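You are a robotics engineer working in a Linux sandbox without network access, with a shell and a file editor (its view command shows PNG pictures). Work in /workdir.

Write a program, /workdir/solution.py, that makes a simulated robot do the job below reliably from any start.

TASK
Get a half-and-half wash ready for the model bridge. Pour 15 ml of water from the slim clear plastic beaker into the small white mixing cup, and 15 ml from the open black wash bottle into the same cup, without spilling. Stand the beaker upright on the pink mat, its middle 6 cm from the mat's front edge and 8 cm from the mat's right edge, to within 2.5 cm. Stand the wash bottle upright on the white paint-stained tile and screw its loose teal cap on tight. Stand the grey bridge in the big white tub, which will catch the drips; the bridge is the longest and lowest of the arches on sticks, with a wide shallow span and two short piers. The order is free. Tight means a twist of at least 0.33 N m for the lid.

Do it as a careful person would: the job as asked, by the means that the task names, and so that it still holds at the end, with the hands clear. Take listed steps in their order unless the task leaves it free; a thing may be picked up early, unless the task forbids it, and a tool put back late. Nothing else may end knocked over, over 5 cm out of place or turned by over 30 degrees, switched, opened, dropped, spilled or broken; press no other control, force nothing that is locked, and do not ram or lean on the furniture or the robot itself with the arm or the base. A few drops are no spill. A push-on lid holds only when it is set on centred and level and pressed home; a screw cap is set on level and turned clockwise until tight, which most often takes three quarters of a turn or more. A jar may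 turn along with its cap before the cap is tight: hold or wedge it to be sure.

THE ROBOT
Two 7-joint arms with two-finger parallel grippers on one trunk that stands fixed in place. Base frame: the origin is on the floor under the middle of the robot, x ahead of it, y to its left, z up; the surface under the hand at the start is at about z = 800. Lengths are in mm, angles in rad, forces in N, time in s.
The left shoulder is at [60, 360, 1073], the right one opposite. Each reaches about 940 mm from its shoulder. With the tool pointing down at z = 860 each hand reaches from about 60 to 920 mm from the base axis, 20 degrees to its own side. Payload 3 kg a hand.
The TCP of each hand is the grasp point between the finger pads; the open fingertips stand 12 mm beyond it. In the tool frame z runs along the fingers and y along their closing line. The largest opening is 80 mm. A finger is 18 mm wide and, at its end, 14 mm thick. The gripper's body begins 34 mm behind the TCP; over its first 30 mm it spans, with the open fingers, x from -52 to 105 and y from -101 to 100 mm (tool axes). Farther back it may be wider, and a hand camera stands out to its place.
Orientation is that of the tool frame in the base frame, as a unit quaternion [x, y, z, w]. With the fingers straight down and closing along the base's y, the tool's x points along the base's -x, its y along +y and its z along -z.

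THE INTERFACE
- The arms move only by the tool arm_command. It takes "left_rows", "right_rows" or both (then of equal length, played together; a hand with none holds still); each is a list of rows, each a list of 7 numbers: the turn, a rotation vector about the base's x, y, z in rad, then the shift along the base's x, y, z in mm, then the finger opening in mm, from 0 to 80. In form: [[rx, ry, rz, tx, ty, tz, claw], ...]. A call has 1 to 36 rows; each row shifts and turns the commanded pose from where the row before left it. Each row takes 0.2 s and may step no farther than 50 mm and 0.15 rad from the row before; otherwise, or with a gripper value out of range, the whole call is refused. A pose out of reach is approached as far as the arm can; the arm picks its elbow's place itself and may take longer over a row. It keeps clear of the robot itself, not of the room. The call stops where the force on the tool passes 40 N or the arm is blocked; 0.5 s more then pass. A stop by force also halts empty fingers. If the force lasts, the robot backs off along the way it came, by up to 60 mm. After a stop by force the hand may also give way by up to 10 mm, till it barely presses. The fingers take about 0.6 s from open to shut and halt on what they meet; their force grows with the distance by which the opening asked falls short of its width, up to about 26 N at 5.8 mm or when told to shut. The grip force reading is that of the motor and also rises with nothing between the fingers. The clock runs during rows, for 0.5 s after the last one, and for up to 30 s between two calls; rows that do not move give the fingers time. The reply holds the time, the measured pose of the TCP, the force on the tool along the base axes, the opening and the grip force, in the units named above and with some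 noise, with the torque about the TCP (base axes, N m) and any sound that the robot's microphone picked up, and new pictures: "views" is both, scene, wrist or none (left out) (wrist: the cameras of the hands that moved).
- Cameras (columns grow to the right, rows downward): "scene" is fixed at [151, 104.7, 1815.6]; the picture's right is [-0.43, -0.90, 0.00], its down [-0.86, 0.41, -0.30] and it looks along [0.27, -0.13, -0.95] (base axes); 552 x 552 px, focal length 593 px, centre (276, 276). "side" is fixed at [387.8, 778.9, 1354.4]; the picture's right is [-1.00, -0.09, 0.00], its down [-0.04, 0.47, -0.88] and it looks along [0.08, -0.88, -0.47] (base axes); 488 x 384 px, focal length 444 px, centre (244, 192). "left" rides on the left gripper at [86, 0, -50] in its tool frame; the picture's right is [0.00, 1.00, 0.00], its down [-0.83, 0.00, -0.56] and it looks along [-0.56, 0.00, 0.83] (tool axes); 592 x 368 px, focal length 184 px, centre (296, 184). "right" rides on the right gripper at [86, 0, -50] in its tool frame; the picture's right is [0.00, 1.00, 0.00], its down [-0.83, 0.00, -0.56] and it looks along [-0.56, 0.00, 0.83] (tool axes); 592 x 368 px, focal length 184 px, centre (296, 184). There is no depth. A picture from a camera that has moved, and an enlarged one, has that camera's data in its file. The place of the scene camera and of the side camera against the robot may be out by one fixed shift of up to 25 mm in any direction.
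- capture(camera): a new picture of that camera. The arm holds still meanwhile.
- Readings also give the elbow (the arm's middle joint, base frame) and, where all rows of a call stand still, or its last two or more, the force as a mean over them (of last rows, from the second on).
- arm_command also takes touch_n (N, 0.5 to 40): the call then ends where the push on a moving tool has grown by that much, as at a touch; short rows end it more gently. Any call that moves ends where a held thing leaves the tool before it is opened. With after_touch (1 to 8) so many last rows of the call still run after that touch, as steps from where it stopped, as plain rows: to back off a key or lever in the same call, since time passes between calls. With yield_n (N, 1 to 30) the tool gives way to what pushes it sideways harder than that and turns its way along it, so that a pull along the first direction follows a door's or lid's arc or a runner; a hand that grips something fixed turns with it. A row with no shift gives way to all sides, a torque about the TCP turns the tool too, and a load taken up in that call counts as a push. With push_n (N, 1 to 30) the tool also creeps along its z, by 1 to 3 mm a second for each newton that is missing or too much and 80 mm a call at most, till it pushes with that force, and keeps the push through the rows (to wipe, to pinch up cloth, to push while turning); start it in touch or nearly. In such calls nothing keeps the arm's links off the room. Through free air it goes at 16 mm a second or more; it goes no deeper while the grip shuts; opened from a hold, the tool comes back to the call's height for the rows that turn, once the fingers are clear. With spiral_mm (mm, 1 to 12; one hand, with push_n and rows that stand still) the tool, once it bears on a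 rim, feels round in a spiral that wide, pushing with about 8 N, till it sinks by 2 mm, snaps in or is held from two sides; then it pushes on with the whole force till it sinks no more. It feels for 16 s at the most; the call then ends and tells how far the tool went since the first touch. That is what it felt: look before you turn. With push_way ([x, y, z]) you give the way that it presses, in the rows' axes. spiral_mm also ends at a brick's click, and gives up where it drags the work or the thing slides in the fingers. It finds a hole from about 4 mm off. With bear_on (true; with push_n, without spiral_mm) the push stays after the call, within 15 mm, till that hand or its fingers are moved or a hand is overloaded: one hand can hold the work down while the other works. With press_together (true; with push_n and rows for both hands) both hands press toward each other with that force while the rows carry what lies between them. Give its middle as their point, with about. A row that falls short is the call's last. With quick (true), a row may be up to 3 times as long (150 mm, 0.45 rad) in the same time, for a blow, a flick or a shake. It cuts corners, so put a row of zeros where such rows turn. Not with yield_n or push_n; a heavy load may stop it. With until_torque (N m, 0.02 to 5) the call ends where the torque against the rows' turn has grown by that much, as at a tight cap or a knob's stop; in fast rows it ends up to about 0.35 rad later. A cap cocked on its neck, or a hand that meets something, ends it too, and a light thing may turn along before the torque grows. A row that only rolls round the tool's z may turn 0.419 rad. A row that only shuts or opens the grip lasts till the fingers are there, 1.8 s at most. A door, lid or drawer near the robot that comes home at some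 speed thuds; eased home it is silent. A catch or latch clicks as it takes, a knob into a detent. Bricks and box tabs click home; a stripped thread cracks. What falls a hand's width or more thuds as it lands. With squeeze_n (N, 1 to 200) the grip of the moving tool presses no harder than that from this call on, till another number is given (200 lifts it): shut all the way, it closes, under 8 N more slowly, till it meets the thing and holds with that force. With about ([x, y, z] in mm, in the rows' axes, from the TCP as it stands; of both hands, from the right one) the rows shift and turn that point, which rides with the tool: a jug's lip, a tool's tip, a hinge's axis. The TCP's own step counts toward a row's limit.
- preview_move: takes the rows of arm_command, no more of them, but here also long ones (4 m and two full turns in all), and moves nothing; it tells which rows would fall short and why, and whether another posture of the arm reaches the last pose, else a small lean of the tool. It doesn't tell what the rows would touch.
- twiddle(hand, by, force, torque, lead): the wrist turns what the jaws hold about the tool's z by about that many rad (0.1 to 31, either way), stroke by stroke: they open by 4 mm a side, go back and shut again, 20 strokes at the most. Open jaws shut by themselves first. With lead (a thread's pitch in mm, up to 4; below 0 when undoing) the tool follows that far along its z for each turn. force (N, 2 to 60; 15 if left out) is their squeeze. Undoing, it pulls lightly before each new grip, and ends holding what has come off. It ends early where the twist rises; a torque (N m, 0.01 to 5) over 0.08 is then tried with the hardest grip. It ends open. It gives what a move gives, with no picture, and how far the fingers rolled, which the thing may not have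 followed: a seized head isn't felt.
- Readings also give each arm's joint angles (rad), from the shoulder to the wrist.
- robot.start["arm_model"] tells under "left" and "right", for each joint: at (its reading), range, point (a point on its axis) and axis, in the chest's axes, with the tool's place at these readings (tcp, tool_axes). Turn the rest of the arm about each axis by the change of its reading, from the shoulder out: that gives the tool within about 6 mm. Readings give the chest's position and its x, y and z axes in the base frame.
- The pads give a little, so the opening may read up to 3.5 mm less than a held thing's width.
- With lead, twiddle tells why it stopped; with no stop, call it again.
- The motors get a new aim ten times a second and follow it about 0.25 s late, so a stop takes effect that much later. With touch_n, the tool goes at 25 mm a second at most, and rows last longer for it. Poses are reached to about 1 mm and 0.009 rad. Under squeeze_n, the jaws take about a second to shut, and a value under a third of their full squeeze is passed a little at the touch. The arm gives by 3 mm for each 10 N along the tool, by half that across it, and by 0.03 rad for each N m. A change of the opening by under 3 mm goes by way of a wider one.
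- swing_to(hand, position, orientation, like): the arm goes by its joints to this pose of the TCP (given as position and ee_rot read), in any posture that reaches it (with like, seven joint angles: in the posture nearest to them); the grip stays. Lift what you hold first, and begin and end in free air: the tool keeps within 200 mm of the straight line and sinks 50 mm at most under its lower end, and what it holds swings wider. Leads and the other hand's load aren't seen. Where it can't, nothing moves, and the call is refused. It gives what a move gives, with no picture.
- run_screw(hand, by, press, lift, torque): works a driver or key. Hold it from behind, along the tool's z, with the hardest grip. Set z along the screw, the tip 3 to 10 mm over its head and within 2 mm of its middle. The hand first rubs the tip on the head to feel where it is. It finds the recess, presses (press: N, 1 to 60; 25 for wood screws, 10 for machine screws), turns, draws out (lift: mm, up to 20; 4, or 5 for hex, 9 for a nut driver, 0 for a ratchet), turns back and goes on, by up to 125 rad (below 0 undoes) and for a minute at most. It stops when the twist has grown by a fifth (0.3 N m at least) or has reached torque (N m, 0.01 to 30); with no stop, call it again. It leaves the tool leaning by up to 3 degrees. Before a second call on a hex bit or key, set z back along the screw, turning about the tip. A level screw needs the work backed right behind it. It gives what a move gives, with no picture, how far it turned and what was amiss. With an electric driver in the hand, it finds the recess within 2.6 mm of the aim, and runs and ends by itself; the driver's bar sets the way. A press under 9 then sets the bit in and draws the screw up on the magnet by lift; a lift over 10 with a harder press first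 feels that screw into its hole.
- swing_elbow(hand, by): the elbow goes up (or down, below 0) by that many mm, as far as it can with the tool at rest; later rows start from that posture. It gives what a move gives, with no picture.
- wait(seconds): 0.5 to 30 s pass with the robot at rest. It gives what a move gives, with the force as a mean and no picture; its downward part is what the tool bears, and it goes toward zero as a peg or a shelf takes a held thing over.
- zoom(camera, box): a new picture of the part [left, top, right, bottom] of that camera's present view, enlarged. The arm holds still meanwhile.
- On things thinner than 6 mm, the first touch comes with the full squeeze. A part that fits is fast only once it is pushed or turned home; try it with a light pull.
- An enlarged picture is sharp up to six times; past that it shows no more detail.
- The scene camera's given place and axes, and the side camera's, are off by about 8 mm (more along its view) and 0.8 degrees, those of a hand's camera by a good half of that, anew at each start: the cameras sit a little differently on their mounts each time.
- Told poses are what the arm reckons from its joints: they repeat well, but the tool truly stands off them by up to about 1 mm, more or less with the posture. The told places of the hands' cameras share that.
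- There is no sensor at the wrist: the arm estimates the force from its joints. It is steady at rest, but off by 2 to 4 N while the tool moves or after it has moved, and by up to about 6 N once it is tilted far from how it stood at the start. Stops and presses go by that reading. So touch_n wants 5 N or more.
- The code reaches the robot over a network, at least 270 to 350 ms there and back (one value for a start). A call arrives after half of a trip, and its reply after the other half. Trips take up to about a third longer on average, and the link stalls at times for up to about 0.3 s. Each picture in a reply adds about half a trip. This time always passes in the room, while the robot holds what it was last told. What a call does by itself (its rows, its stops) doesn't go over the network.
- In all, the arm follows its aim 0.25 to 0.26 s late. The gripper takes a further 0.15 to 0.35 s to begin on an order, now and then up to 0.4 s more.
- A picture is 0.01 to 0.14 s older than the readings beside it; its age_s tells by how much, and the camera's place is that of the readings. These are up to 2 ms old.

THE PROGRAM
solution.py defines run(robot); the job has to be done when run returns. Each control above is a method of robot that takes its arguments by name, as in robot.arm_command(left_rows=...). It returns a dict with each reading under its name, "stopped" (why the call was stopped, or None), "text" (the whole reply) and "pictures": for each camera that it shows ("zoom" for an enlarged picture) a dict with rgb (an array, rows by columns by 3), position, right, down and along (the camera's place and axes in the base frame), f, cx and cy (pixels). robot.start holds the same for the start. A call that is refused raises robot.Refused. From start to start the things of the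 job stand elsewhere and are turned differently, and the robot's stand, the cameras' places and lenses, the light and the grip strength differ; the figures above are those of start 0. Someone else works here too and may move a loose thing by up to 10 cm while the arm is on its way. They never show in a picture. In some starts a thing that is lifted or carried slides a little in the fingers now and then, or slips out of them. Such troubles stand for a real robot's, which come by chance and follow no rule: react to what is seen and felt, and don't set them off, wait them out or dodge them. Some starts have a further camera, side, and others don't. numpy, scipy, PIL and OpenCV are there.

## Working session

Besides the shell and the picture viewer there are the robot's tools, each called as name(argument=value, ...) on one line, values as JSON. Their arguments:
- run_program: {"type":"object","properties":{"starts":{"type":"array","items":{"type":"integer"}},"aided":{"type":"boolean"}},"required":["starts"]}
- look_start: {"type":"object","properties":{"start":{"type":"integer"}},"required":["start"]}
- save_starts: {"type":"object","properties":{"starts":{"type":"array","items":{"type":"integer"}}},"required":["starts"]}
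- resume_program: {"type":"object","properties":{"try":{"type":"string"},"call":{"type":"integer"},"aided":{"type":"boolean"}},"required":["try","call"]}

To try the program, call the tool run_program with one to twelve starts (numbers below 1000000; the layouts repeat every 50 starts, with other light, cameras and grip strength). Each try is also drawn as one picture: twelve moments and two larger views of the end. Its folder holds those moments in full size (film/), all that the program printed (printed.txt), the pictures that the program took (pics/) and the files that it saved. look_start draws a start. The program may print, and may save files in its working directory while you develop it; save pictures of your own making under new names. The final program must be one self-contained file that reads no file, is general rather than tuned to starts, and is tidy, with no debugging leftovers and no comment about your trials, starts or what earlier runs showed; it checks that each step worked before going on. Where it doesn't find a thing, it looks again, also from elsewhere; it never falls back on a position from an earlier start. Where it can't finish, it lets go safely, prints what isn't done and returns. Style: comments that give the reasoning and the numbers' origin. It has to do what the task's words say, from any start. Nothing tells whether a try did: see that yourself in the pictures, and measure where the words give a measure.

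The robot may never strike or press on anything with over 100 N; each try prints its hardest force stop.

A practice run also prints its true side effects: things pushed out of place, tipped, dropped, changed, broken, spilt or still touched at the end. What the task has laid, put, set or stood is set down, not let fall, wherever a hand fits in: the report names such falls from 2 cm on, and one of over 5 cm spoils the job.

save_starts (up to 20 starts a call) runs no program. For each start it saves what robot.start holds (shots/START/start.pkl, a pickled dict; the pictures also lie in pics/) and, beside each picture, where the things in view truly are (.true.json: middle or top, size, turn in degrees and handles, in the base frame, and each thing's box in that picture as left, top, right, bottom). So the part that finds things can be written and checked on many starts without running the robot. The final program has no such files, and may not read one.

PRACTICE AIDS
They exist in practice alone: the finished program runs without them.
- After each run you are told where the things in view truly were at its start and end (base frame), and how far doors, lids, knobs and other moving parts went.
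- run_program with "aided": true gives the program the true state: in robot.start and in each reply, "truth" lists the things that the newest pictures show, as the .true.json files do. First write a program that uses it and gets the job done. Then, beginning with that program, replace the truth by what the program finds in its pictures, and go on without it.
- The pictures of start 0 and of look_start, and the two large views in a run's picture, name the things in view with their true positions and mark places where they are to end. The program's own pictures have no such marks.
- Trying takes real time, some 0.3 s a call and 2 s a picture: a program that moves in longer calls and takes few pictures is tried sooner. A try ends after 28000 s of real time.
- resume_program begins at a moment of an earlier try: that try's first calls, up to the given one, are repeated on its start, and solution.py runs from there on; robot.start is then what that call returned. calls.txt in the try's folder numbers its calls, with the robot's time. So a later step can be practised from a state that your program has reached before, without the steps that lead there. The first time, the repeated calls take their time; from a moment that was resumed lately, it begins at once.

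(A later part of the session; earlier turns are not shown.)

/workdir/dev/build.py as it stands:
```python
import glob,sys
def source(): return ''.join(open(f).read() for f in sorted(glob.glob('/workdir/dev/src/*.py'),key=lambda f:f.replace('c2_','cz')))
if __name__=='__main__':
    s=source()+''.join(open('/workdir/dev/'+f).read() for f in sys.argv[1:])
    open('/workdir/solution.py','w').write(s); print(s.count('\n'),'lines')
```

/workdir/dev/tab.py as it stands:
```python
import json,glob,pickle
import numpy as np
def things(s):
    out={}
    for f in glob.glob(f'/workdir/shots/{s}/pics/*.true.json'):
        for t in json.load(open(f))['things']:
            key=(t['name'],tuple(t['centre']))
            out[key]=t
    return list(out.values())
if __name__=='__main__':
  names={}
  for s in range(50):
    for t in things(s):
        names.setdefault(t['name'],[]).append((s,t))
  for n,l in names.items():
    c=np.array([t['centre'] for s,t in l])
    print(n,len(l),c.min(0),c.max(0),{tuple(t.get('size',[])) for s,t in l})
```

View /workdir/runs/012_start0/film.png

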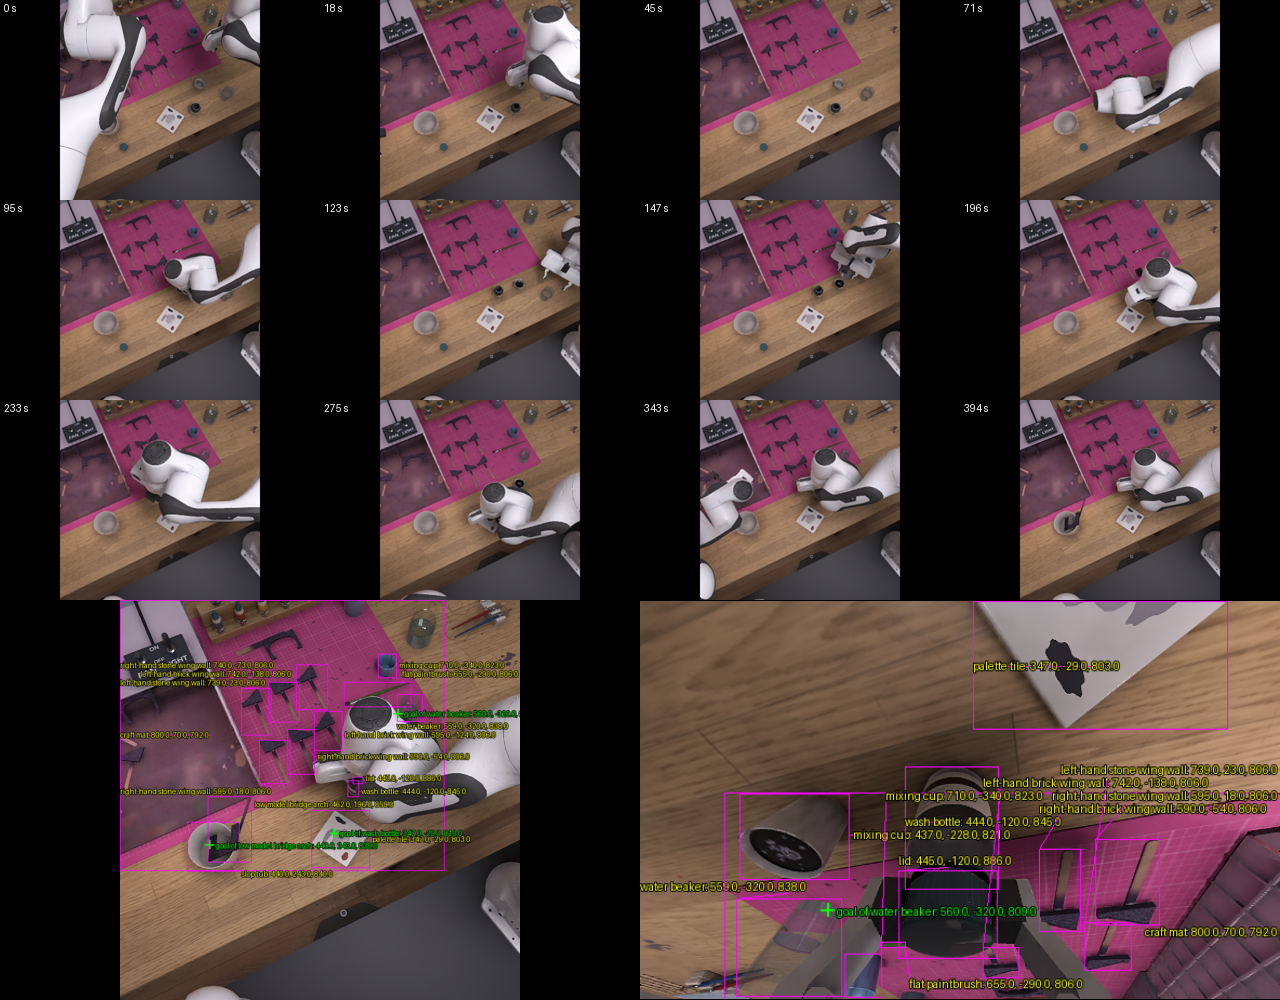

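```bash
cd /workdir/dev; wc -l src/*.py wrap.py fake.py; cat src/a_head.py src/b_view.py
```

```text
   77 src/a_head.py
  134 src/b_view.py
  101 src/c2_things.py
  113 src/c_things.py
  223 src/d_plan.py
  153 src/e_hand.py
  257 src/f_bench.py
  354 src/g_job.py
   61 wrap.py
   61 fake.py
 1534 total
"""Mix a half-and-half wash, put its vessels away and stand the model bridge in the tub.

The hand cameras first survey the bench and calibrate themselves on its grain. Each step then
plans the hand, its headings and the arm's posture against a model of the bench, looks again from
close by before it grips, pours or sets down, and checks what came of it.

Lengths are in mm, in the base frame. Headings, pitches and tilts are in degrees, joints in rad.
"""
import collections
import itertools

import cv2
import numpy as np
from scipy.ndimage import map_coordinates
from scipy.optimize import least_squares
from scipy.spatial.distance import cdist
from scipy.spatial.transform import Rotation

TABLE = 800.0
MAT_THICKNESS = 2.0
BOOTH_FLOOR = 7.0
CUP_RADIUS, CUP_HEIGHT = 24.0, 42.0
MEASURE = 15.0              # ml from each vessel
DRAIN = 0.09                # per ml: how fully a dip of two seconds drains what stands above the lip
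HANDS = ("left", "right")
UP = np.array([0.0, 0.0, 1.0])


class Trouble(Exception):
    """A step cannot go on as it was planned."""


class Moved(Trouble):
    """A thing has been found in a new place."""


class HemmedIn(Trouble):
    """No hand has room for what is to be done with a thing."""


# ---------------------------------------------------------------------------------- geometry

def unit(heading):
    """The level direction with that heading."""
    a = np.radians(heading)
    return np.stack([np.cos(a), np.sin(a), np.zeros_like(a)], -1)


def aim(heading, pitch):
    """Tool axes with the camera's side toward heading and the fingers closing level.

    At pitch 0 the fingers point down; as it grows they point along the heading, camera on top.
    """
    heading, pitch = np.broadcast_arrays(np.asarray(heading, float), np.radians(pitch))
    ahead, c, s = unit(heading), np.cos(pitch)[..., None], np.sin(pitch)[..., None]
    x, z = c * ahead + s * UP, s * ahead - c * UP
    return np.stack([x, np.cross(z, x), z], -1)


def at_height(point, z):
    return np.array([point[0], point[1], z], float)


def grid(xs, ys, z):
    x, y = np.meshgrid(xs, ys, indexing="ij")
    return np.stack([x, y, np.full(x.shape, float(z))], -1)


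def norm(v):
    return np.linalg.norm(v, axis=-1)


def ramp(value, zero, one):
    """A soft threshold: 0 at zero, 1 at one."""
    return np.clip((value - zero) / (one - zero), 0, 1)


# ---------------------------------------------------------------------------------- pictures

class View:
    """A picture of a hand camera, with the camera's pose corrected for how it sits on its mount."""

    def __init__(self, picture, mount, wood=(0.0, 0.0), gap=80.0, hidden=()):
        axes = np.array([picture[k] for k in ("right", "down", "along")]).T
        axes = Rotation.from_matrix(axes).as_matrix()
        self.origin = np.array(picture["position"]) + axes @ mount[:3]
        self.axes = axes @ Rotation.from_rotvec(mount[3:]).as_matrix()
        self.rgb, self.f = picture["rgb"], picture["f"]
        self.centre = np.array([picture["cx"], picture["cy"]]) - 0.5
        self.wood, self.gap, self.hidden, self._maps = wood, gap, hidden, None

    def pixel(self, points):
        d = (points - self.origin) @ self.axes
        return self.centre + self.f * d[..., :2] / np.maximum(d[..., 2:], 1.0)

    def on_table(self, pixels):
        rays = np.c_[(pixels - self.centre) / self.f, np.ones(len(pixels))] @ self.axes.T
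        return self.origin + rays * (TABLE - self.origin[2]) / rays[:, 2:]

    def sample(self, points):
        """Lightness, blueness, pinkness and visibility (0 to 1) where these points show."""
        if self._maps is None:
            self._maps = self._make_maps()
        uv = self.pixel(points).astype(np.float32).reshape(-1, 2)
        count = len(uv)
        uv = np.resize(uv, (count // 1000 + 1, 1000, 2))      # remap limits a map's sides
        values = cv2.remap(self._maps, uv, None, cv2.INTER_LINEAR).reshape(-1, 4)[:count]
        return values.T.reshape(4, *points.shape[:-1])

    def shows(self, point, reach):
        """Whether all within reach of the point is in view, and from well above."""
        steep = norm(point - self.origin) < 1.8 * (self.origin - point)[2]
        return steep and self.sample(point + reach * unit(np.arange(0, 360, 45)))[3].min() > 0.9

    def _make_maps(self):
        # Colour ratios against the bare wood cancel exposure, shade and the camera's cast. The
        # mat is 0.75 pinker and 0.14 bluer than the wood; that share is taken out, so that
        # blueness is 0 on both, 0.3 through water, 0.45 on white or grey and 1.1 on teal.
        r, g, b = np.log(cv2.GaussianBlur(self.rgb.astype(np.float32), (0, 0), 0.6) + 4).transpose(2, 0, 1)
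        pink = (r + b) / 2 - g - self.wood[1]
        blue = b - r - self.wood[0] - 0.19 * pink
        # The gripper's body and fingers, traced in the picture, in units of the focal length.
        free = np.ones(r.shape, np.float32)
        inner, outer, root = self.gap / 250 - 0.04, self.gap / 200 + 0.28, self.gap / 150 + 0.72
        for s in (-1, 1):
            shape = [(s * inner, 0.21), (s * outer, 0.21), (s * root, 0.72), (s * 2, 0.72), (s * 2, 2),
                     (0, 2), (0, 0.72), (s * inner, 0.72)]
            cv2.fillPoly(free, [np.int32(self.centre + self.f * np.array(shape))], 0)
        for centre, radius in self.hidden:           # spheres round what the hand holds
            ball = centre + radius * aim(*np.mgrid[0:360:30, 0:181:30])[..., 2].reshape(-1, 3)
            cv2.fillConvexPoly(free, cv2.convexHull(np.int32(self.pixel(ball).clip(-3000, 3000))), 0)
        return np.dstack([(r + g + b) / 3, blue, pink, free]).astype(np.float32)


def wood_colour(pictures):
    """Blueness and pinkness of the bench's wood (red over green over blue) in one camera."""
    points = grid(np.arange(250, 600, 10), np.arange(-600, 600, 10), TABLE)
    _, blue, pink, free = np.hstack([View(p, np.zeros(6)).sample(points) for p in pictures])
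    wood = (free > 0.9) & (blue < -0.25) & (np.abs(pink) < 0.15)
    return np.median(blue[wood]), np.median(pink[wood])


def grain_matches(views, search):
    """Pairs of pixels in two views that show the same patch of wood, each with a weight matrix."""
    cell, half = 1.5, 14                    # 40 mm patches hold enough grain to be told apart
    points = grid(np.arange(170, 720, cell), np.arange(-700, 700, cell), TABLE)
    grain, usable = [], []
    for view in views:
        light, blue, pink, free = view.sample(points)
        grain.append(cv2.GaussianBlur(light, (0, 0), 0.6) - cv2.GaussianBlur(light, (0, 0), 5))
        steep = norm(points - view.origin) < 1.5 * (view.origin[2] - TABLE)
        wood = (free > 0.9) & steep & (np.abs(blue) < 0.15) & (np.abs(pink) < 0.15)
        usable.append(cv2.blur(wood.astype(np.float32), (2 * half + 7,) * 2) > 0.99)
    matches, wide = [], half + search
    for a, b in itertools.combinations(range(len(views)), 2):
        for i, j in np.argwhere((usable[a] & usable[b])[wide:-wide:half, wide:-wide:half]) * half + wide:
            fit = cv2.matchTemplate(grain[b][i - wide:i + wide + 1, j - wide:j + wide + 1],
                                    grain[a][i - half:i + half + 1, j - half:j + half + 1], cv2.TM_CCOEFF_NORMED)
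            r, c = np.unravel_index(fit.argmax(), fit.shape)
            if fit[r, c] < 0.65 or min(r, c) == 0 or max(r, c) == 2 * search:
                continue
            # The peak's curvature gives its place between cells, and tells that a match says
            # little along the grain.
            n = fit[r - 1:r + 2, c - 1:c + 2].astype(float)
            mixed = (n[2, 2] + n[0, 0] - n[0, 2] - n[2, 0]) / 4
            curve = -np.array([[n[2, 1] + n[0, 1] - 2 * n[1, 1], mixed], [mixed, n[1, 2] + n[1, 0] - 2 * n[1, 1]]])
            sharp, ways = np.linalg.eigh(curve)
            if sharp[0] < 0.002:
                continue
            shift = np.array([r, c]) - search + np.linalg.solve(curve, [n[2, 1] - n[0, 1], n[1, 2] - n[1, 0]]) / 2
            weight = (ways * np.sqrt(np.minimum(sharp / (1.02 - fit[r, c]), 1))).T
            matches.append((a, b, views[a].pixel(points[i, j]),
                            views[b].pixel(points[i, j] + at_height(shift * cell, 0)), weight))
    return matches


def calibrate(pictures, wood):
    """The shift and turn of a camera on its mount under which its views of the table agree."""
    mount = np.zeros(6)
    for search in (14, 4):
        matches = grain_matches([View(p, mount, wood) for p in pictures], search)
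        if len(matches) < 40:
            raise Trouble("too little of the bench is in view to calibrate a hand camera")
        first, second, pixels_a, pixels_b, weights = map(np.array, zip(*matches))

        def misses(guess):
            miss = np.zeros((len(first), 3))
            for k, picture in enumerate(pictures):
                view = View(picture, guess)
                miss[first == k] += view.on_table(pixels_a[first == k])
                miss[second == k] -= view.on_table(pixels_b[second == k])
            return (weights @ miss[:, :2, None]).ravel()

        for scale in (2, 0.3):
            mount = least_squares(misses, mount, loss="cauchy", f_scale=scale, x_scale=[1] * 3 + [0.003] * 3).x
    return mount


def find_mat_corner(views):
    """The front right corner of the pink mat, whose edges run along the bench's."""
    xs, ys = np.arange(300, 900, 2.0), np.arange(-800, 800, 2.0)
    _, _, pink, free = np.stack([v.sample(grid(xs, ys, TABLE + MAT_THICKNESS)) for v in views], 1)
    seen = free > 0.9
    mat = ((pink > 0.37) & seen).sum(0) > 0.5 * np.maximum(seen.sum(0), 1)
    rows = np.flatnonzero(mat.sum(1) * 2 > 500)                  # the mat is 940 wide
    if not len(rows):
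        raise Trouble("the pink mat is not in view")
    columns = np.flatnonzero(mat[rows[0]:rows[0] + 60].mean(0) > 0.5)
    return np.array([xs[rows[0]] - 1, ys[columns[0]] - 1, TABLE])
```

```bash
cd /workdir/dev; cat src/c_things.py src/c2_things.py
```

```text
# ---------------------------------------------------------------------------------- things

COARSE = (2.5, 3.5)         # reaches across the error of a place from a 4 mm grid


class Thing:
    """A thing of known shape and colour; place is the middle of its foot, once it is found.

    blue and dark are the ranges of its top's blueness and of how much darker that is than what
    lies around it. step is the change of blueness to expect across its outline.
    """

    yaws = np.zeros(1)

    def __init__(self, name, radius, height, blue, dark, step):
        self.name, self.radius, self.height = name, radius, height
        self.blue, self.dark, self.step = blue, dark, step
        self.place, self.yaw, self.seen = None, 0.0, False

    def columns(self):
        """Upright cylinders (middle of the top, radius) that cover the thing."""
        return [(self.place + self.height * UP, self.radius)]

    def match(self, views, places, yaws, reach, limit=1.0):
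        """How well the thing would explain the pictures (0 to 1) at each of these poses.

        The step is taken between points that lie reach (pixels, mm at least) to either side of the outline.
        """
        total, count = np.zeros((2, len(places)))
        for view in views:
            points, normals, weights, face = self.outline(view.origin, places, yaws)
            across = normals * np.maximum(reach[0] * norm(points - view.origin) / view.f, reach[1])[..., None]
            inside, outside = view.sample(points - across), view.sample(points + across)
            seen = weights * inside[3] * outside[3]
            share = seen / (seen.sum(1, keepdims=True) + 1e-6)
            edge = (share * np.clip((inside[1] - outside[1]) / self.step, -0.3, limit)).sum(1)
            light, blue, _, free = view.sample(face)
            dark = (share * outside[0]).sum(1, keepdims=True) - light
            fits = ramp(np.abs(blue - np.clip(blue, *self.blue)), 0.08, 0)
            fits *= ramp(np.abs(dark - np.clip(dark, *self.dark)), 0.25, 0)
            trust = ramp(seen.sum(1) / weights.sum(1), 0.55, 0.85)
            total += trust * edge * (fits * free).sum(1) / (free.sum(1) + 1e-6)
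            count += trust
        return total / np.maximum(count, min(len(views), 2))

    def search(self, views, places, yaws=None):
        """The best of these places and yaws, refined, and its match."""
        _, blue, _, free = np.stack([v.sample(places[:, None] + self.core) for v in views], 1)
        places = places[((blue > self.blue[0] - 0.1) * free).sum((0, 2)) > 0.65 * free.sum((0, 2))]
        if not len(places):
            return None, 0.0, 0.0
        yaws = self.yaws if yaws is None else yaws
        scores = np.array([self.match(views, places, np.full(len(places), yaw), COARSE) for yaw in yaws])
        k, i = np.unravel_index(scores.argmax(), scores.shape)
        place, yaw = places[i], yaws[k]
        for pitch, reach in ((1.8, (2.0, 2.0)), (0.7, (1.2, 0.8)), (0.2, (1.0, 0.4))):
            span = pitch * np.arange(-3, 4)
            turns = yaw + (span if len(self.yaws) > 1 else self.yaws)
            near = np.tile(place + grid(span, span, 0).reshape(-1, 3), (len(turns), 1))
            turns = np.repeat(turns, len(span) ** 2)
            best = self.match(views, near, turns, reach, 1.5).argmax()
            place, yaw = near[best], turns[best]
        return place, yaw, self.match(views, place[None], np.array([yaw]), COARSE)[0]


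class Round(Thing):
    """A round thing. What shows of it clearly is a cone between two rings (radius, height)."""

    def __init__(self, name, radius, height, low, high, **colour):
        super().__init__(name, radius, height, **colour)
        self.low, self.high = low, high
        self.spheres = np.array([(0, 0, z, radius + 3) for z in np.linspace(min(15, height / 2), max(height - 14, height / 2), 4)])
        self.core = 0.6 * high[0] * unit(np.arange(0, 360, 45)) + high[1] * UP

    def outline(self, eye, places, yaws):
        """The far part of the upper ring, the near part of the lower and the two sides between."""
        (r0, z0), (r1, z1) = self.low, self.high
        away = places + z0 * UP - eye
        level = np.hypot(away[:, :1], away[:, 1:2]) + 1e-6
        graze = np.arccos(np.clip(((r1 - r0) / (z1 - z0) * away[:, 2:] - r0) / level, -1, 1))
        ring = np.tile(np.linspace(-np.pi, np.pi, 36, endpoint=False), (len(places), 1))
        side, one = np.tile(np.linspace(0.1, 0.9, 6), (len(places), 1)), np.ones(6)
        angle = np.hstack([ring, graze * one, -graze * one]) + np.arctan2(away[:, 1:2], away[:, :1])
        rise = np.hstack([np.abs(ring) <= graze, side, side])[..., None]
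        normals = unit(np.degrees(angle))
        points = places[:, None] + normals * (r0 + rise * (r1 - r0)) + (z0 + rise * (z1 - z0)) * UP
        length = np.sin(graze) * level / norm(away)[:, None] * (z1 - z0) / r1 * one
        return points, normals, np.hstack([np.ones_like(ring), length, length]), places[:, None] + self.core


class Flat(Thing):
    """A thing that lies flat, given by its corners about a point well inside it."""

    def __init__(self, name, corners, height, yaws, **colour):
        super().__init__(name, norm(np.array(corners, float)).max(), height, **colour)
        corners, points, normals = np.array([at_height(c, 0) for c in corners]), [], []
        sense = np.sign(np.cross(corners, np.roll(corners, -1, 0))[:, 2].sum())
        for a, b in zip(corners, np.roll(corners, -1, 0)):
            n = max(1, int(norm(b - a) / 9))
            points += [a + (b - a) * (k + 0.5) / n for k in range(n)]
            normals += [sense * np.cross(b - a, UP) / norm(b - a)] * n
        self.yaws, self.points, self.normals = yaws, np.array(points), np.array(normals)
        self.core = (norm(self.points).min() - 6) * unit(np.arange(0, 360, 45)) + height * UP

    def outline(self, eye, places, yaws):
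        """The upper edge of the sides that face away, the middle of those that face the camera."""
        axes = np.stack([unit(yaws), unit(yaws + 90)], 1)
        top = places[:, None] + self.points[:, :2] @ axes + self.height * UP
        normals = self.normals[:, :2] @ axes
        facing = ((top - eye) * normals).sum(-1, keepdims=True) < 0
        return top - facing * self.height / 2 * UP, normals, np.ones(top.shape[:2]), top - 6 * normals



class Tile(Flat):
    def __init__(self):
        super().__init__("tile", [(50, 50), (-50, 50), (-50, -50), (50, -50)], 7, np.arange(0, 90, 7.5),
                         blue=(0.35, 0.6), dark=(-1.2, -0.2), step=0.35)


class Bridge(Flat):
    """Its place is the middle of the pier with the stick; its x runs from there along the deck."""

    END = 112.5

    def __init__(self):
        corners = [(-13, 27), (112, 27), (113, -28), (87, -28), (85, 2), (49, 10), (13.5, 3), (13, -27), (-13, -27)]
        super().__init__("bridge", corners, 9, np.arange(0, 360, 4.0), blue=(0.36, 0.7), dark=(-0.2, 1.8), step=0.2)
        plate = [(x, y, 5, 17) for x in (0, 33, 66, 99) for y in (-14, 14)]
        self.spheres = np.array(plate + [(-17, -48, 1, 9), (-31, -78, 1, 9)], float)
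        self.stood = False

    def columns(self):
        return [(self.place + x * unit(self.yaw) + self.height * UP, 34) for x in (8, 50, 92)]


class Vessel(Round):
    """What is poured from. mouth is its radius at the lip, flare the lean of its wall below the lip.

    It is held over the cup at the tilt ready and begins to run at the tilt onset. From there on,
    each degree brings another rate ml above its lip.
    """

    def __init__(self, name, radius, height, low, high, mouth, flare, ready, onset, rate, **colour):
        super().__init__(name, radius, height, low, high, **colour)
        self.mouth, self.flare, self.ready, self.onset, self.rate = mouth, flare, ready, onset, rate
        self.poured = 0.0

    def lip(self, tilt):
        """How far short of the cup's middle the lip is at that tilt, and how high above the table.

        It pours near the middle, so that a dribble down the wall still lands inside; when ready it
        draws back for the camera. Its wall stays 5 mm from the cup's rim, its foot 12 from the table.
        """
        short, a = np.interp(tilt, (self.ready, self.onset - 3), (16, 4)), np.radians(tilt)
        over_rim = CUP_HEIGHT + (CUP_RADIUS - short) / np.tan(a + np.radians(self.flare)) + 5 / np.sin(a)
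        return short, np.maximum(over_rim, self.height * np.cos(a) + (self.radius - self.mouth) * np.sin(a) + 12)

    def tilt_for(self, ml):
        """The tilt of a dip that gives so much more.

        Flow over a lip goes about with the square of the volume e above it, so that a dip lets
        e - 1 / (1 / e + DRAIN) out.
        """
        above = ml / 2 + np.sqrt(ml ** 2 / 4 + ml / DRAIN)
        return self.onset + (self.poured + above) / self.rate

    def learn(self, tilt, poured):
        """Book a dip, and correct the onset by what it gave."""
        self.onset += np.clip(tilt - self.tilt_for(max(poured - self.poured, 0)), -2, 4)
        self.poured = max(poured, self.poured)

    def done(self):
        return self.poured > MEASURE - 0.7


def fit_circle(view, middle, radii, channel):
    """The level circle near middle at which a channel (0 lightness up, 1 blueness down) steps outward.

    Gives its middle, its radius and the size of the step that two thirds of it reach.
    """
    ways = unit(np.arange(0, 360, 5))
    values = view.sample(middle + radii[:, None, None] * ways)
    span = int(round(1.2 / (radii[1] - radii[0])))
    steps = (values[channel, span:] - values[channel, :-span]) * (1 - 2 * channel)
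    seen = values[3].min(0) > 0.9
    # The middle of each ray's strongest step.
    rows = np.arange(len(steps))[:, None]
    weight = np.maximum(steps - 0.6 * steps.max(0), 0) * (np.abs(rows - steps.argmax(0)) <= span) + 1e-9
    edge = (ways * ((weight * (radii[span:] + radii[:-span])[:, None] / 2).sum(0) / weight.sum(0))[:, None])[seen, :2]
    if len(edge) < 36:
        return middle, 0.0, 0.0
    circle = np.r_[0, 0, np.median(norm(edge))]
    for scale in (2, 0.2):
        fit = least_squares(lambda c: norm(edge - c[:2]) - c[2], circle, loss="cauchy", f_scale=scale)
        circle = fit.x
    return middle + at_height(circle, 0), circle[2], np.percentile(steps.max(0)[seen] * (np.abs(fit.fun) < 0.7), 33)


def read_level(view, cup):
    """The ml of dark liquid in the cup, from how wide its surface looks within the rim from above."""
    rim, rim_radius, step = fit_circle(view, cup.place + CUP_HEIGHT * UP, np.arange(21, 28, 0.1), 1)
    if step < 0.1:
        raise Trouble("the cup's rim can't be made out")
    _, radius, step = fit_circle(view, rim, np.arange(8, 22.5, 0.1), 0)
    if step < 0.5:
        return 0.0
    # Inside, the cup widens from 18 mm in radius at the table to 23 at the rim; its floor is 1.2 thick.
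    flare = 5 / CUP_HEIGHT
    above = (view.origin[2] - rim[2]) * CUP_RADIUS / rim_radius
    slope = radius / (view.origin[2] - rim[2])
    level = (slope * (above + CUP_HEIGHT) - 18) / (slope + flare)
    return np.pi * ((18 + flare * level) ** 3 - (18 + flare * 1.2) ** 3) / (3000 * flare)
```

```bash
cd /workdir/dev; cat src/d_plan.py src/e_hand.py
```

```text
# ---------------------------------------------------------------------------------- planning

# What always stands at the same place beside the mat, as boxes (x from, to, y from, to, z from,
# to) measured from the mat's front right corner on the table.
FURNISHINGS = [
    *[(35 + 17 * k, 520, y, y + 6, 0, 152 + 27 * k) for k in range(9) for y in (492, 907)],  # booth sides
    (170, 520, 485, 920, 338, 400), (385, 520, 485, 920, 0, 400),       # booth roof and filter
    (352, 520, 485, 920, 0, 35), (365, 400, 640, 770, 0, 62),           # its ledge, the stone portal
    (288, 400, 785, 905, 0, 50), (280, 345, 730, 800, 0, 20),           # the brick portal and its stick
    (130, 250, 805, 867, 0, 17), (178, 275, 717, 797, 0, 17),           # wing walls in the booth
    (25, 320, 245, 450, 0, 12), (140, 170, 15, 205, 0, 14),             # castings and brush on the mat
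    (186, 234, 36, 84, 0, 45), (225, 295, -105, -35, 0, 85),            # blue cup, rinse jar
    (225, 275, -330, -160, 0, 30), (60, 150, -555, -470, 0, 220),       # brush rest, yellow bottle
    (45, 200, 975, 1025, 0, 105), (10, 80, 1050, 1150, 0, 35),          # airbrush, sponge
    (30, 140, 1270, 1370, 0, 300), (370, 700, -620, 485, 0, 250),       # spray bottle, paints at the back
]
# The robot's camera mast and the feet of its arms, in the base frame.
STAND = [(-215, -145, -30, 40, 0, 2000), (-15, 135, 285, 435, 0, 1130), (-15, 135, -435, -285, 0, 1130)]

# Spheres (x, y, z, radius) that cover the gripper's body, its camera and the wrist, in the tool frame.
GRIPPER = np.array([(0, y, z, 24) for y in np.linspace(-81, 81, 7) for z in (-55, -90)] + [
    (-35, 0, -63, 24), (93, 0, -66, 20), (60, 0, -82, 18), (0, 60, -125, 30), (0, -60, -125, 30),
    (0, 0, -150, 46), (0, 0, -195, 50), (0, 0, -240, 48)])
NOTHING = np.zeros((0, 4))

# One stop on a route. poses has a row (x, y, z, heading, pitch) for each way of making it. On the
# way there the fingers are gap apart, carry the spheres in load and may come close to what is in near.
Stop = collections.namedtuple("Stop", "name poses gap load near", defaults=(80, NOTHING, ()))


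def poses(point, headings, pitch, held=(0, 0, 0)):
    """The poses that bring the point held (tool frame) to point, one for each heading."""
    places = point - aim(headings, pitch) @ np.array(held, float)
    return np.stack(np.broadcast_arrays(*np.moveaxis(places, -1, 0), headings, pitch), -1).astype(float)


def raised(pose, up, back=0):
    """The pose, or poses, so much higher and so much farther back against the heading."""
    pose = np.array(pose)
    pose[..., :3] += up * UP - back * unit(pose[..., 3])
    return pose


class Chain:
    """An arm's kinematics and bulk, for many postures at once."""

    def __init__(self, model, chest, sign):
        self.zero, self.sign = np.array(model["at"]), sign
        self.low, self.high = np.array(model["range"]).T
        self.point, self.tcp = np.array(model["point"]) + chest, np.array(model["tcp"]) + chest
        self.axis = np.array(model["axis"]) / norm(np.array(model["axis"]))[:, None]
        self.skew = np.array([np.cross(np.eye(3), a) for a in self.axis])
        self.tool = Rotation.from_matrix(np.array(model["tool_axes"]).T).as_matrix()

    def forward(self, q):
        """The tool's place and axes, and a point and the direction of each joint's axis."""
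        d = (q - self.zero)[..., None, None]
        turns = np.eye(3) + np.sin(d) * self.skew + (1 - np.cos(d)) * (self.skew @ self.skew)
        turn, shift = np.eye(3), np.zeros(3)
        points, axes = np.zeros((2, len(q), 7, 3))
        for i in range(7):
            points[:, i], axes[:, i] = turn @ self.point[i] + shift, turn @ self.axis[i]
            turn = turn @ turns[:, i]
            shift = points[:, i] - turn @ self.point[i]
        return turn @ self.tcp + shift, turn @ self.tool, points, axes

    def follow(self, q, goal, rounds):
        """Steps of least joint motion toward the poses, as the robot takes them, and the miss in mm."""
        wanted = aim(goal[:, 3], goal[:, 4])
        for _ in range(rounds):
            place, tool, points, axes = self.forward(q)
            turn = np.cross(tool, wanted, axis=1).sum(2) / 2
            turn /= np.sqrt(np.maximum(1 + (tool * wanted).sum((1, 2)), 1e-6))[:, None] / 2
            miss = np.hstack([(goal[:, :3] - place) / 1000, 0.3 * turn])
            rates = np.concatenate([np.cross(axes, place[:, None] - points) / 1000, 0.3 * axes], 2)
            step = rates @ np.linalg.solve(rates.transpose(0, 2, 1) @ rates + 1e-5 * np.eye(6), miss[..., None])
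            step = step[..., 0] / np.maximum(1, np.abs(step).max(1) / 0.5)
            q = np.clip(q + step, self.low, self.high)
        return q, 1000 * norm(miss)

    def margin(self, q):
        """How far the nearest joint is from its stop. Past 2.6 the wrist folds onto the forearm."""
        return np.minimum(np.minimum(q - self.low, self.high - q).min(1), 2.6 - q[:, 5])

    def spheres(self, q, gap, load):
        """Centres and radii of spheres that cover the load, the fingers, the gripper and the arm."""
        place, tool, points, axes = self.forward(q)
        fingers = [(0, s * (gap / 2 + y), z, r) for s in (-1, 1)
                   for y, z, r in ((7.5, 3, 9.5), (11, -12, 12), (14, -27, 14))]
        hand = np.vstack([load, fingers, GRIPPER])
        # The forearm bulges to one side of the wrist: (back along it, sideways, radius).
        back, side, radii = np.array([(0, -5, 52), (0, 40, 52), (0, 80, 52), (60, 85, 42), (130, 80, 38),
                                      (200, 55, 46), (240, 0, 62), (310, 0, 62), (380, 0, 62)]).T
        forearm = points[:, 4:5] + self.sign * (axes[:, 4:5] * back[:, None] - axes[:, 5:6] * side[:, None])
        elbow = points[:, 3:4] + axes[:, 3:4] * np.array([[-50], [50]])
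        centres = np.hstack([place[:, None] + hand[:, :3] @ tool.transpose(0, 2, 1), forearm, elbow])
        return centres, np.r_[hand[:, 3], radii, 65, 65]


class Room:
    """Distances to everything that a hand must keep clear of."""

    CELL, LOW, HIGH = 8.0, np.array([-350, -1100, TABLE - 8]), np.array([1100, 1150, 1450])

    def __init__(self, corner, things):
        self.corner, self.things = corner, things
        ticks = [np.arange(a, b, self.CELL, dtype=np.float32) for a, b in zip(self.LOW, self.HIGH)]
        squares = np.float32(np.inf)
        for box in np.vstack([FURNISHINGS + np.repeat(corner, 2), STAND]).astype(np.float32):
            x, y, z = [(t - np.clip(t, *span)) ** 2 for t, span in zip(ticks, box.reshape(3, 2))]
            squares = np.minimum(squares, x[:, None, None] + y[:, None] + z)
        self.field = np.sqrt(squares)

    def distance(self, points, skip=()):
        cells = np.moveaxis((points - self.LOW) / self.CELL, -1, 0)
        distance = map_coordinates(self.field, cells, order=1, mode="nearest")
        for thing in self.things:
            if thing.place is not None and thing not in skip:
                for (x, y, top), radius in thing.columns():
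                    beside = np.maximum(np.hypot(points[..., 0] - x, points[..., 1] - y) - radius, 0)
                    distance = np.minimum(distance, np.hypot(beside, np.maximum(points[..., 2] - top, 0)))
        return distance


class Planner:
    """Chooses one way for each group of stops, so that one arm can make them all in a row.

    Costs are in seconds of motion; coming near an obstacle or a joint's stop costs extra.
    """

    BEAM = 48

    def __init__(self, room, hand, other):
        self.room, self.hand, self.chain = room, hand, hand.chain
        centres, self.other_radii = other.chain.spheres(other.joints()[None], 80, NOTHING)
        self.other = centres[0]

    def clearance(self, q, gap, load, near):
        centres, radii = self.chain.spheres(q, gap, load)
        distance = self.room.distance(centres, near)
        body = slice(len(load) + 6, None)            # only the load and the fingers may reach the table
        distance[:, body] = np.minimum(distance[:, body], centres[:, body, 2] - TABLE)
        close = norm(centres - self.other.mean(0)) < 550
        distance[close] = np.minimum(distance[close], (cdist(centres[close], self.other) - self.other_radii).min(1))
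        return (distance - radii).min(1)

    @staticmethod
    def price(clear, margin):
        cost = 15 * ramp(clear, 30, 0) ** 2 + 100 * ramp(clear, 7, -1)
        cost += 15 * ramp(margin, 0.35, 0) ** 2 + 100 * ramp(margin, 0.1, 0.02)
        return np.where((clear > -1) & (margin > 0.02), cost, np.inf)

    def travel(self, q, start, end, stop):
        """The postures after straight moves from start to end, and the moves' costs."""
        q, way = q.copy(), end - start
        steps = np.ceil(np.maximum(norm(way[:, :3]) / 25, norm(way[:, 3:]) / 10) + 1e-6)
        (clear, margin), haste = np.full((2, len(q)), 1000.0), np.zeros(len(q))
        for k in range(1, int(steps.max()) + 1):
            on = np.flatnonzero((k <= steps) & np.isfinite(self.price(clear, margin)))
            if not len(on):
                break
            new, miss = self.chain.follow(q[on], start[on] + way[on] * (k / steps[on])[:, None], 2)
            haste[on] = np.maximum(haste[on], np.abs(new - q[on]).max(1))      # grows near a singularity
            margin[on] = np.minimum(margin[on], self.chain.margin(new) * (miss < 25) * (haste[on] < 0.65))
            clear[on] = np.minimum(clear[on], self.clearance(new, *stop[2:]))
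            q[on] = new
        return q, 0.25 * steps + 15 * ramp(haste, 0.25, 0.65) ** 2 + self.price(clear, margin)

    def swings(self, stop):
        """The postures at a stop that the arm can swing to: which pose each is for, it, and its cost."""
        now, tries = self.hand.joints(), max(30, 300 // len(stop.poses))
        option = np.repeat(np.arange(len(stop.poses)), tries)
        spread = np.random.default_rng(0).uniform(-1, 1, (len(option), 7))
        q = np.array([0, 0, 0, 2.2, 0, 1.2, -0.8]) + spread * [1.4, 1.0, 1.8, 0.5, 1.3, 0.7, 2.7]
        q[::tries] = now
        q, miss = self.chain.follow(q, stop.poses[option], 18)
        good = np.flatnonzero((miss < 1) & (self.chain.margin(q) > 0.1))
        good = good[np.unique(np.c_[option, np.round(q / 0.45)][good], axis=0, return_index=True)[1]]
        option, q = option[good], q[good]
        # A swing moves the joints evenly, but only about to the posture asked: it gets 8 mm more room.
        clear = np.min([self.clearance(now + part * (q - now), 80, NOTHING, ()) for part in np.linspace(0.06, 1, 17)], 0)
        twisted = np.abs(q[:, 2]) + np.abs(q[:, 4])
        return option, q, 1.4 * np.abs(q - now).max(1) + twisted + self.price(clear - 8, self.chain.margin(q))

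    def best(self, cost, option):
        """The cheapest candidates, spread over the ways rather than all from one."""
        order = np.argsort(cost)[:np.isfinite(cost).sum()]
        rank = np.zeros(len(order))
        for way in np.unique(option):
            rank[option[order] == way] = np.arange((option[order] == way).sum())
        return order[np.argsort(cost[order] + 1.5 * rank)[:self.BEAM]]

    def plan(self, groups, swing=False):
        """The cost and the route: each stop's pose by its name, and under "posture" the first posture."""
        q, pose, cost, trail = self.hand.joints()[None], self.hand.pose()[None], np.zeros(1), {}
        for group in groups:
            first = group[0].poses
            if swing and not trail:
                option, q, cost = self.swings(group[0])
                pose, wrap, trail = first[option], np.zeros(len(q)), {"posture": q}
            else:
                # Every way from every candidate, turning either way round as far as the wrist might.
                source, option, other_way = np.indices((len(q), len(first), 2)).reshape(3, -1)
                turn = (first[option, 3] - pose[source, 3]) % 360 - 360 * other_way
                wrap = pose[source, 3] + turn - first[option, 3]
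                roll = q[source, 6] + self.chain.sign * np.radians(turn)
                q, pose, trail = q[source], pose[source], {k: v[source] for k, v in trail.items()}
                beyond = np.abs(roll - np.clip(roll, self.chain.low[6], self.chain.high[6]))
                cost = np.where(beyond < 1, cost[source], np.inf)
            for stop in group:
                on = np.flatnonzero(np.isfinite(cost))
                if not len(on):
                    return np.inf, None
                end = trail[stop.name] = stop.poses[option] + np.outer(wrap, [0, 0, 0, 1, 0])
                q = q.copy()
                q[on], price = self.travel(q[on], pose[on], end[on], stop)
                cost[on] += price
                pose = end
            keep = self.best(cost, option)
            q, pose, cost, trail = q[keep], pose[keep], cost[keep], {k: v[keep] for k, v in trail.items()}
        return (cost[0], {k: v[0] for k, v in trail.items()}) if len(cost) else (np.inf, None)


# ---------------------------------------------------------------------------------- a hand

def fingertip_drop(pitch):
    """How far below the TCP the fingertips reach: they stand 12 mm beyond it and are 18 wide."""
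    return 12 * np.cos(np.radians(pitch)) + 9 * np.sin(np.radians(pitch))


class Grip:
    """A way of holding a thing: the TCP at a point of it (ahead, left, up from its place) and pitched so.

    turn is the hand's heading against the thing's own. hover and near (up, back) are where it looks from.
    """

    def __init__(self, thing, point, pitch, width, turn=0, hover=None, near=None):
        self.hover, self.near, self.opening = hover, near, min(1.9 * width, 80)
        self.thing, self.point, self.pitch, self.width, self.turn = thing, np.array(point, float), pitch, width, turn
        self.load = np.c_[self.in_tool(thing.spheres[:, :3]), thing.spheres[:, 3]]

    def in_tool(self, points):
        return (points - self.point) @ aim(self.turn, self.pitch)

    def place(self, pose):
        """The thing's place when the hand is at that pose."""
        return pose[:3] + aim(*pose[3:]) @ self.in_tool(np.zeros(3))

    def poses(self, place, headings, tilt=0, part=(0, 0, 0)):
        """The hand's poses with that part of the thing at place, and the thing tilted ahead."""
        return poses(place, headings + self.turn, self.pitch - tilt, self.in_tool(np.array(part)))

    def stop(self, name, place, headings, tilt=0, part=(0, 0, 0), near=()):
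        return Stop(name, self.poses(place, headings, tilt, part), self.width, self.load, (self.thing, *near))


class Hand:
    def __init__(self, robot, side, readings):
        self.robot, self.side, self.readings = robot, side, readings
        self.sign = 1 if side == "left" else -1
        self.chain = Chain(robot.start["arm_model"][side], np.array(robot.start["chest position"]), self.sign)
        self.heading, self.opening, self.grip = 180.0, 80.0, None
        self.mount, self.wood = np.zeros(6), None

    def read(self, name):
        return np.array(self.readings[f"{self.side}_{name}"], float)

    def held(self):
        return self.grip and self.grip.thing

    def joints(self):
        return self.read("joint angles")

    def axes(self):
        return Rotation.from_quat(self.read("ee_rot")).as_matrix()

    def pose(self):
        """The measured pose, its heading counted through full turns as the last move's was."""
        x, y, z = self.axes().T
        heading = self.heading + (np.degrees(np.arctan2(y[0], -y[1])) - self.heading + 180) % 360 - 180
        return np.r_[self.read("position"), heading, np.degrees(np.arctan2(x[2], -z[2]))]

    def play(self, path, **options):
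        """Go through the poses, a row for each, and come to rest. Tells why it stopped early, if it did."""
        path = np.vstack([path, path[-1]])
        for part in np.array_split(path, -(-len(path) // 36)):
            axes = np.vstack([self.axes()[None], aim(part[:, 3], part[:, 4])])
            turns = Rotation.from_matrix(axes[1:] @ axes[:-1].transpose(0, 2, 1)).as_rotvec()
            shifts = np.diff(np.vstack([self.read("position"), part[:, :3]]), axis=0)
            stopped = self.command(np.c_[turns, shifts], **options)
            self.heading = part[-1, 3]
            if stopped:
                return stopped
        return None

    def command(self, moves, **options):
        rows = np.c_[moves, np.full(len(moves), self.opening)].tolist()
        reply = self.robot.arm_command(**{f"{self.side}_rows": rows}, **options)
        self.readings.update(reply)
        if self.grip and abs(self.read("finger_gap") - self.grip.width) > 5:
            name, self.grip = self.grip.thing.name, None
            raise Trouble(f"the {name} is not between the fingers")
        return reply["stopped"]

    def line(self, pose, pace):
        """A straight path at pace mm, or a fifth as many degrees, a row, with half steps at its ends."""
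        start = self.pose()
        way = pose - start
        rows = int(np.ceil(max(norm(way[:3]) / pace, norm(way[3:]) / min(pace / 5, 8), 1)))
        return start + np.outer(np.r_[np.arange(0.5, rows) / rows, 1], way)

    def go(self, *stops, pace=40):
        for pose in stops:
            stopped = self.play(self.line(pose, pace))
            if stopped or norm(self.read("position") - pose[:3]) > 6:
                raise Trouble(f"the {self.side} hand did not get where it was sent ({stopped})")

    def swing(self, pose, posture):
        """Go by the joints. The robot refuses a swing that strays or sinks far, so such a one is cut into legs."""
        joints = np.linspace(self.joints(), posture, 25)
        places, axes, _, _ = self.chain.forward(joints)
        places[-1], axes[-1], self.heading = pose[:3], aim(*pose[3:]), pose[3]
        for leg in (24, 12, 8, 6):
            chords = np.column_stack([np.interp(range(25), range(0, 25, leg), c[::leg]) for c in places.T])
            if norm(places - chords).max() < 160 and (chords - places)[:, 2].max() < 35:
                break
        for k in range(leg, 25, leg):
            reply = self.robot.swing_to(hand=self.side, position=places[k].tolist(), like=joints[k].tolist(),
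                                        orientation=Rotation.from_matrix(axes[k]).as_quat().tolist())
            self.readings.update(reply)
            if reply["stopped"]:
                raise Trouble(f"the {self.side} arm's swing was stopped ({reply['stopped']})")

    def lower(self, pose, beyond=8):
        """Feel down to a little beyond the pose. Tells how far above it something was touched."""
        if not self.play(self.line(raised(pose, -beyond), 4), touch_n=6):
            raise Trouble(f"the {self.side} hand found nothing to set its load on")
        return self.read("position")[2] - pose[2]

    def open(self, gap=80):
        if gap != self.opening:
            self.opening, self.grip = gap, None
            self.command(np.zeros((3, 6)))

    def shut(self, grip):
        self.opening = 0
        self.command(np.zeros((3, 6)))
        self.grip = grip
        self.command(np.zeros((1, 6)))

    def turn(self, degrees, pace, **options):
        """Roll the upright hand clockwise, pace degrees a row."""
        rows = int(np.ceil(abs(degrees) / pace)) + 1
        return self.play(self.pose() - np.outer(np.linspace(0, degrees, rows), [0, 0, 0, 1, 0]), **options)

    def grip_anew(self, heading):
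        grip = self.grip
        self.open(grip.width + 14)
        self.turn(self.pose()[3] - heading, 23)
        self.shut(grip)

    def picture(self):
        return self.robot.capture(camera=self.side)["pictures"][self.side]

    def view(self, picture=None):
        load = self.grip.load if self.grip else NOTHING
        hidden = list(zip(self.read("position") + load[:, :3] @ self.axes().T, load[:, 3] - 3))
        return View(picture or self.picture(), self.mount, self.wood, self.read("finger_gap"), hidden)

    def close_up(self, wide, point, reach):
        """An enlarged view of what lies within reach of the point, given a wide view from the same pose."""
        corners = wide.pixel(point + reach * unit(np.arange(0, 360, 30)))
        box = np.clip([corners.min(0), corners.max(0)], 0, wide.rgb.shape[1::-1]).round().astype(int)
        return self.view(self.robot.zoom(camera=self.side, box=box.ravel().tolist())["pictures"]["zoom"])
```

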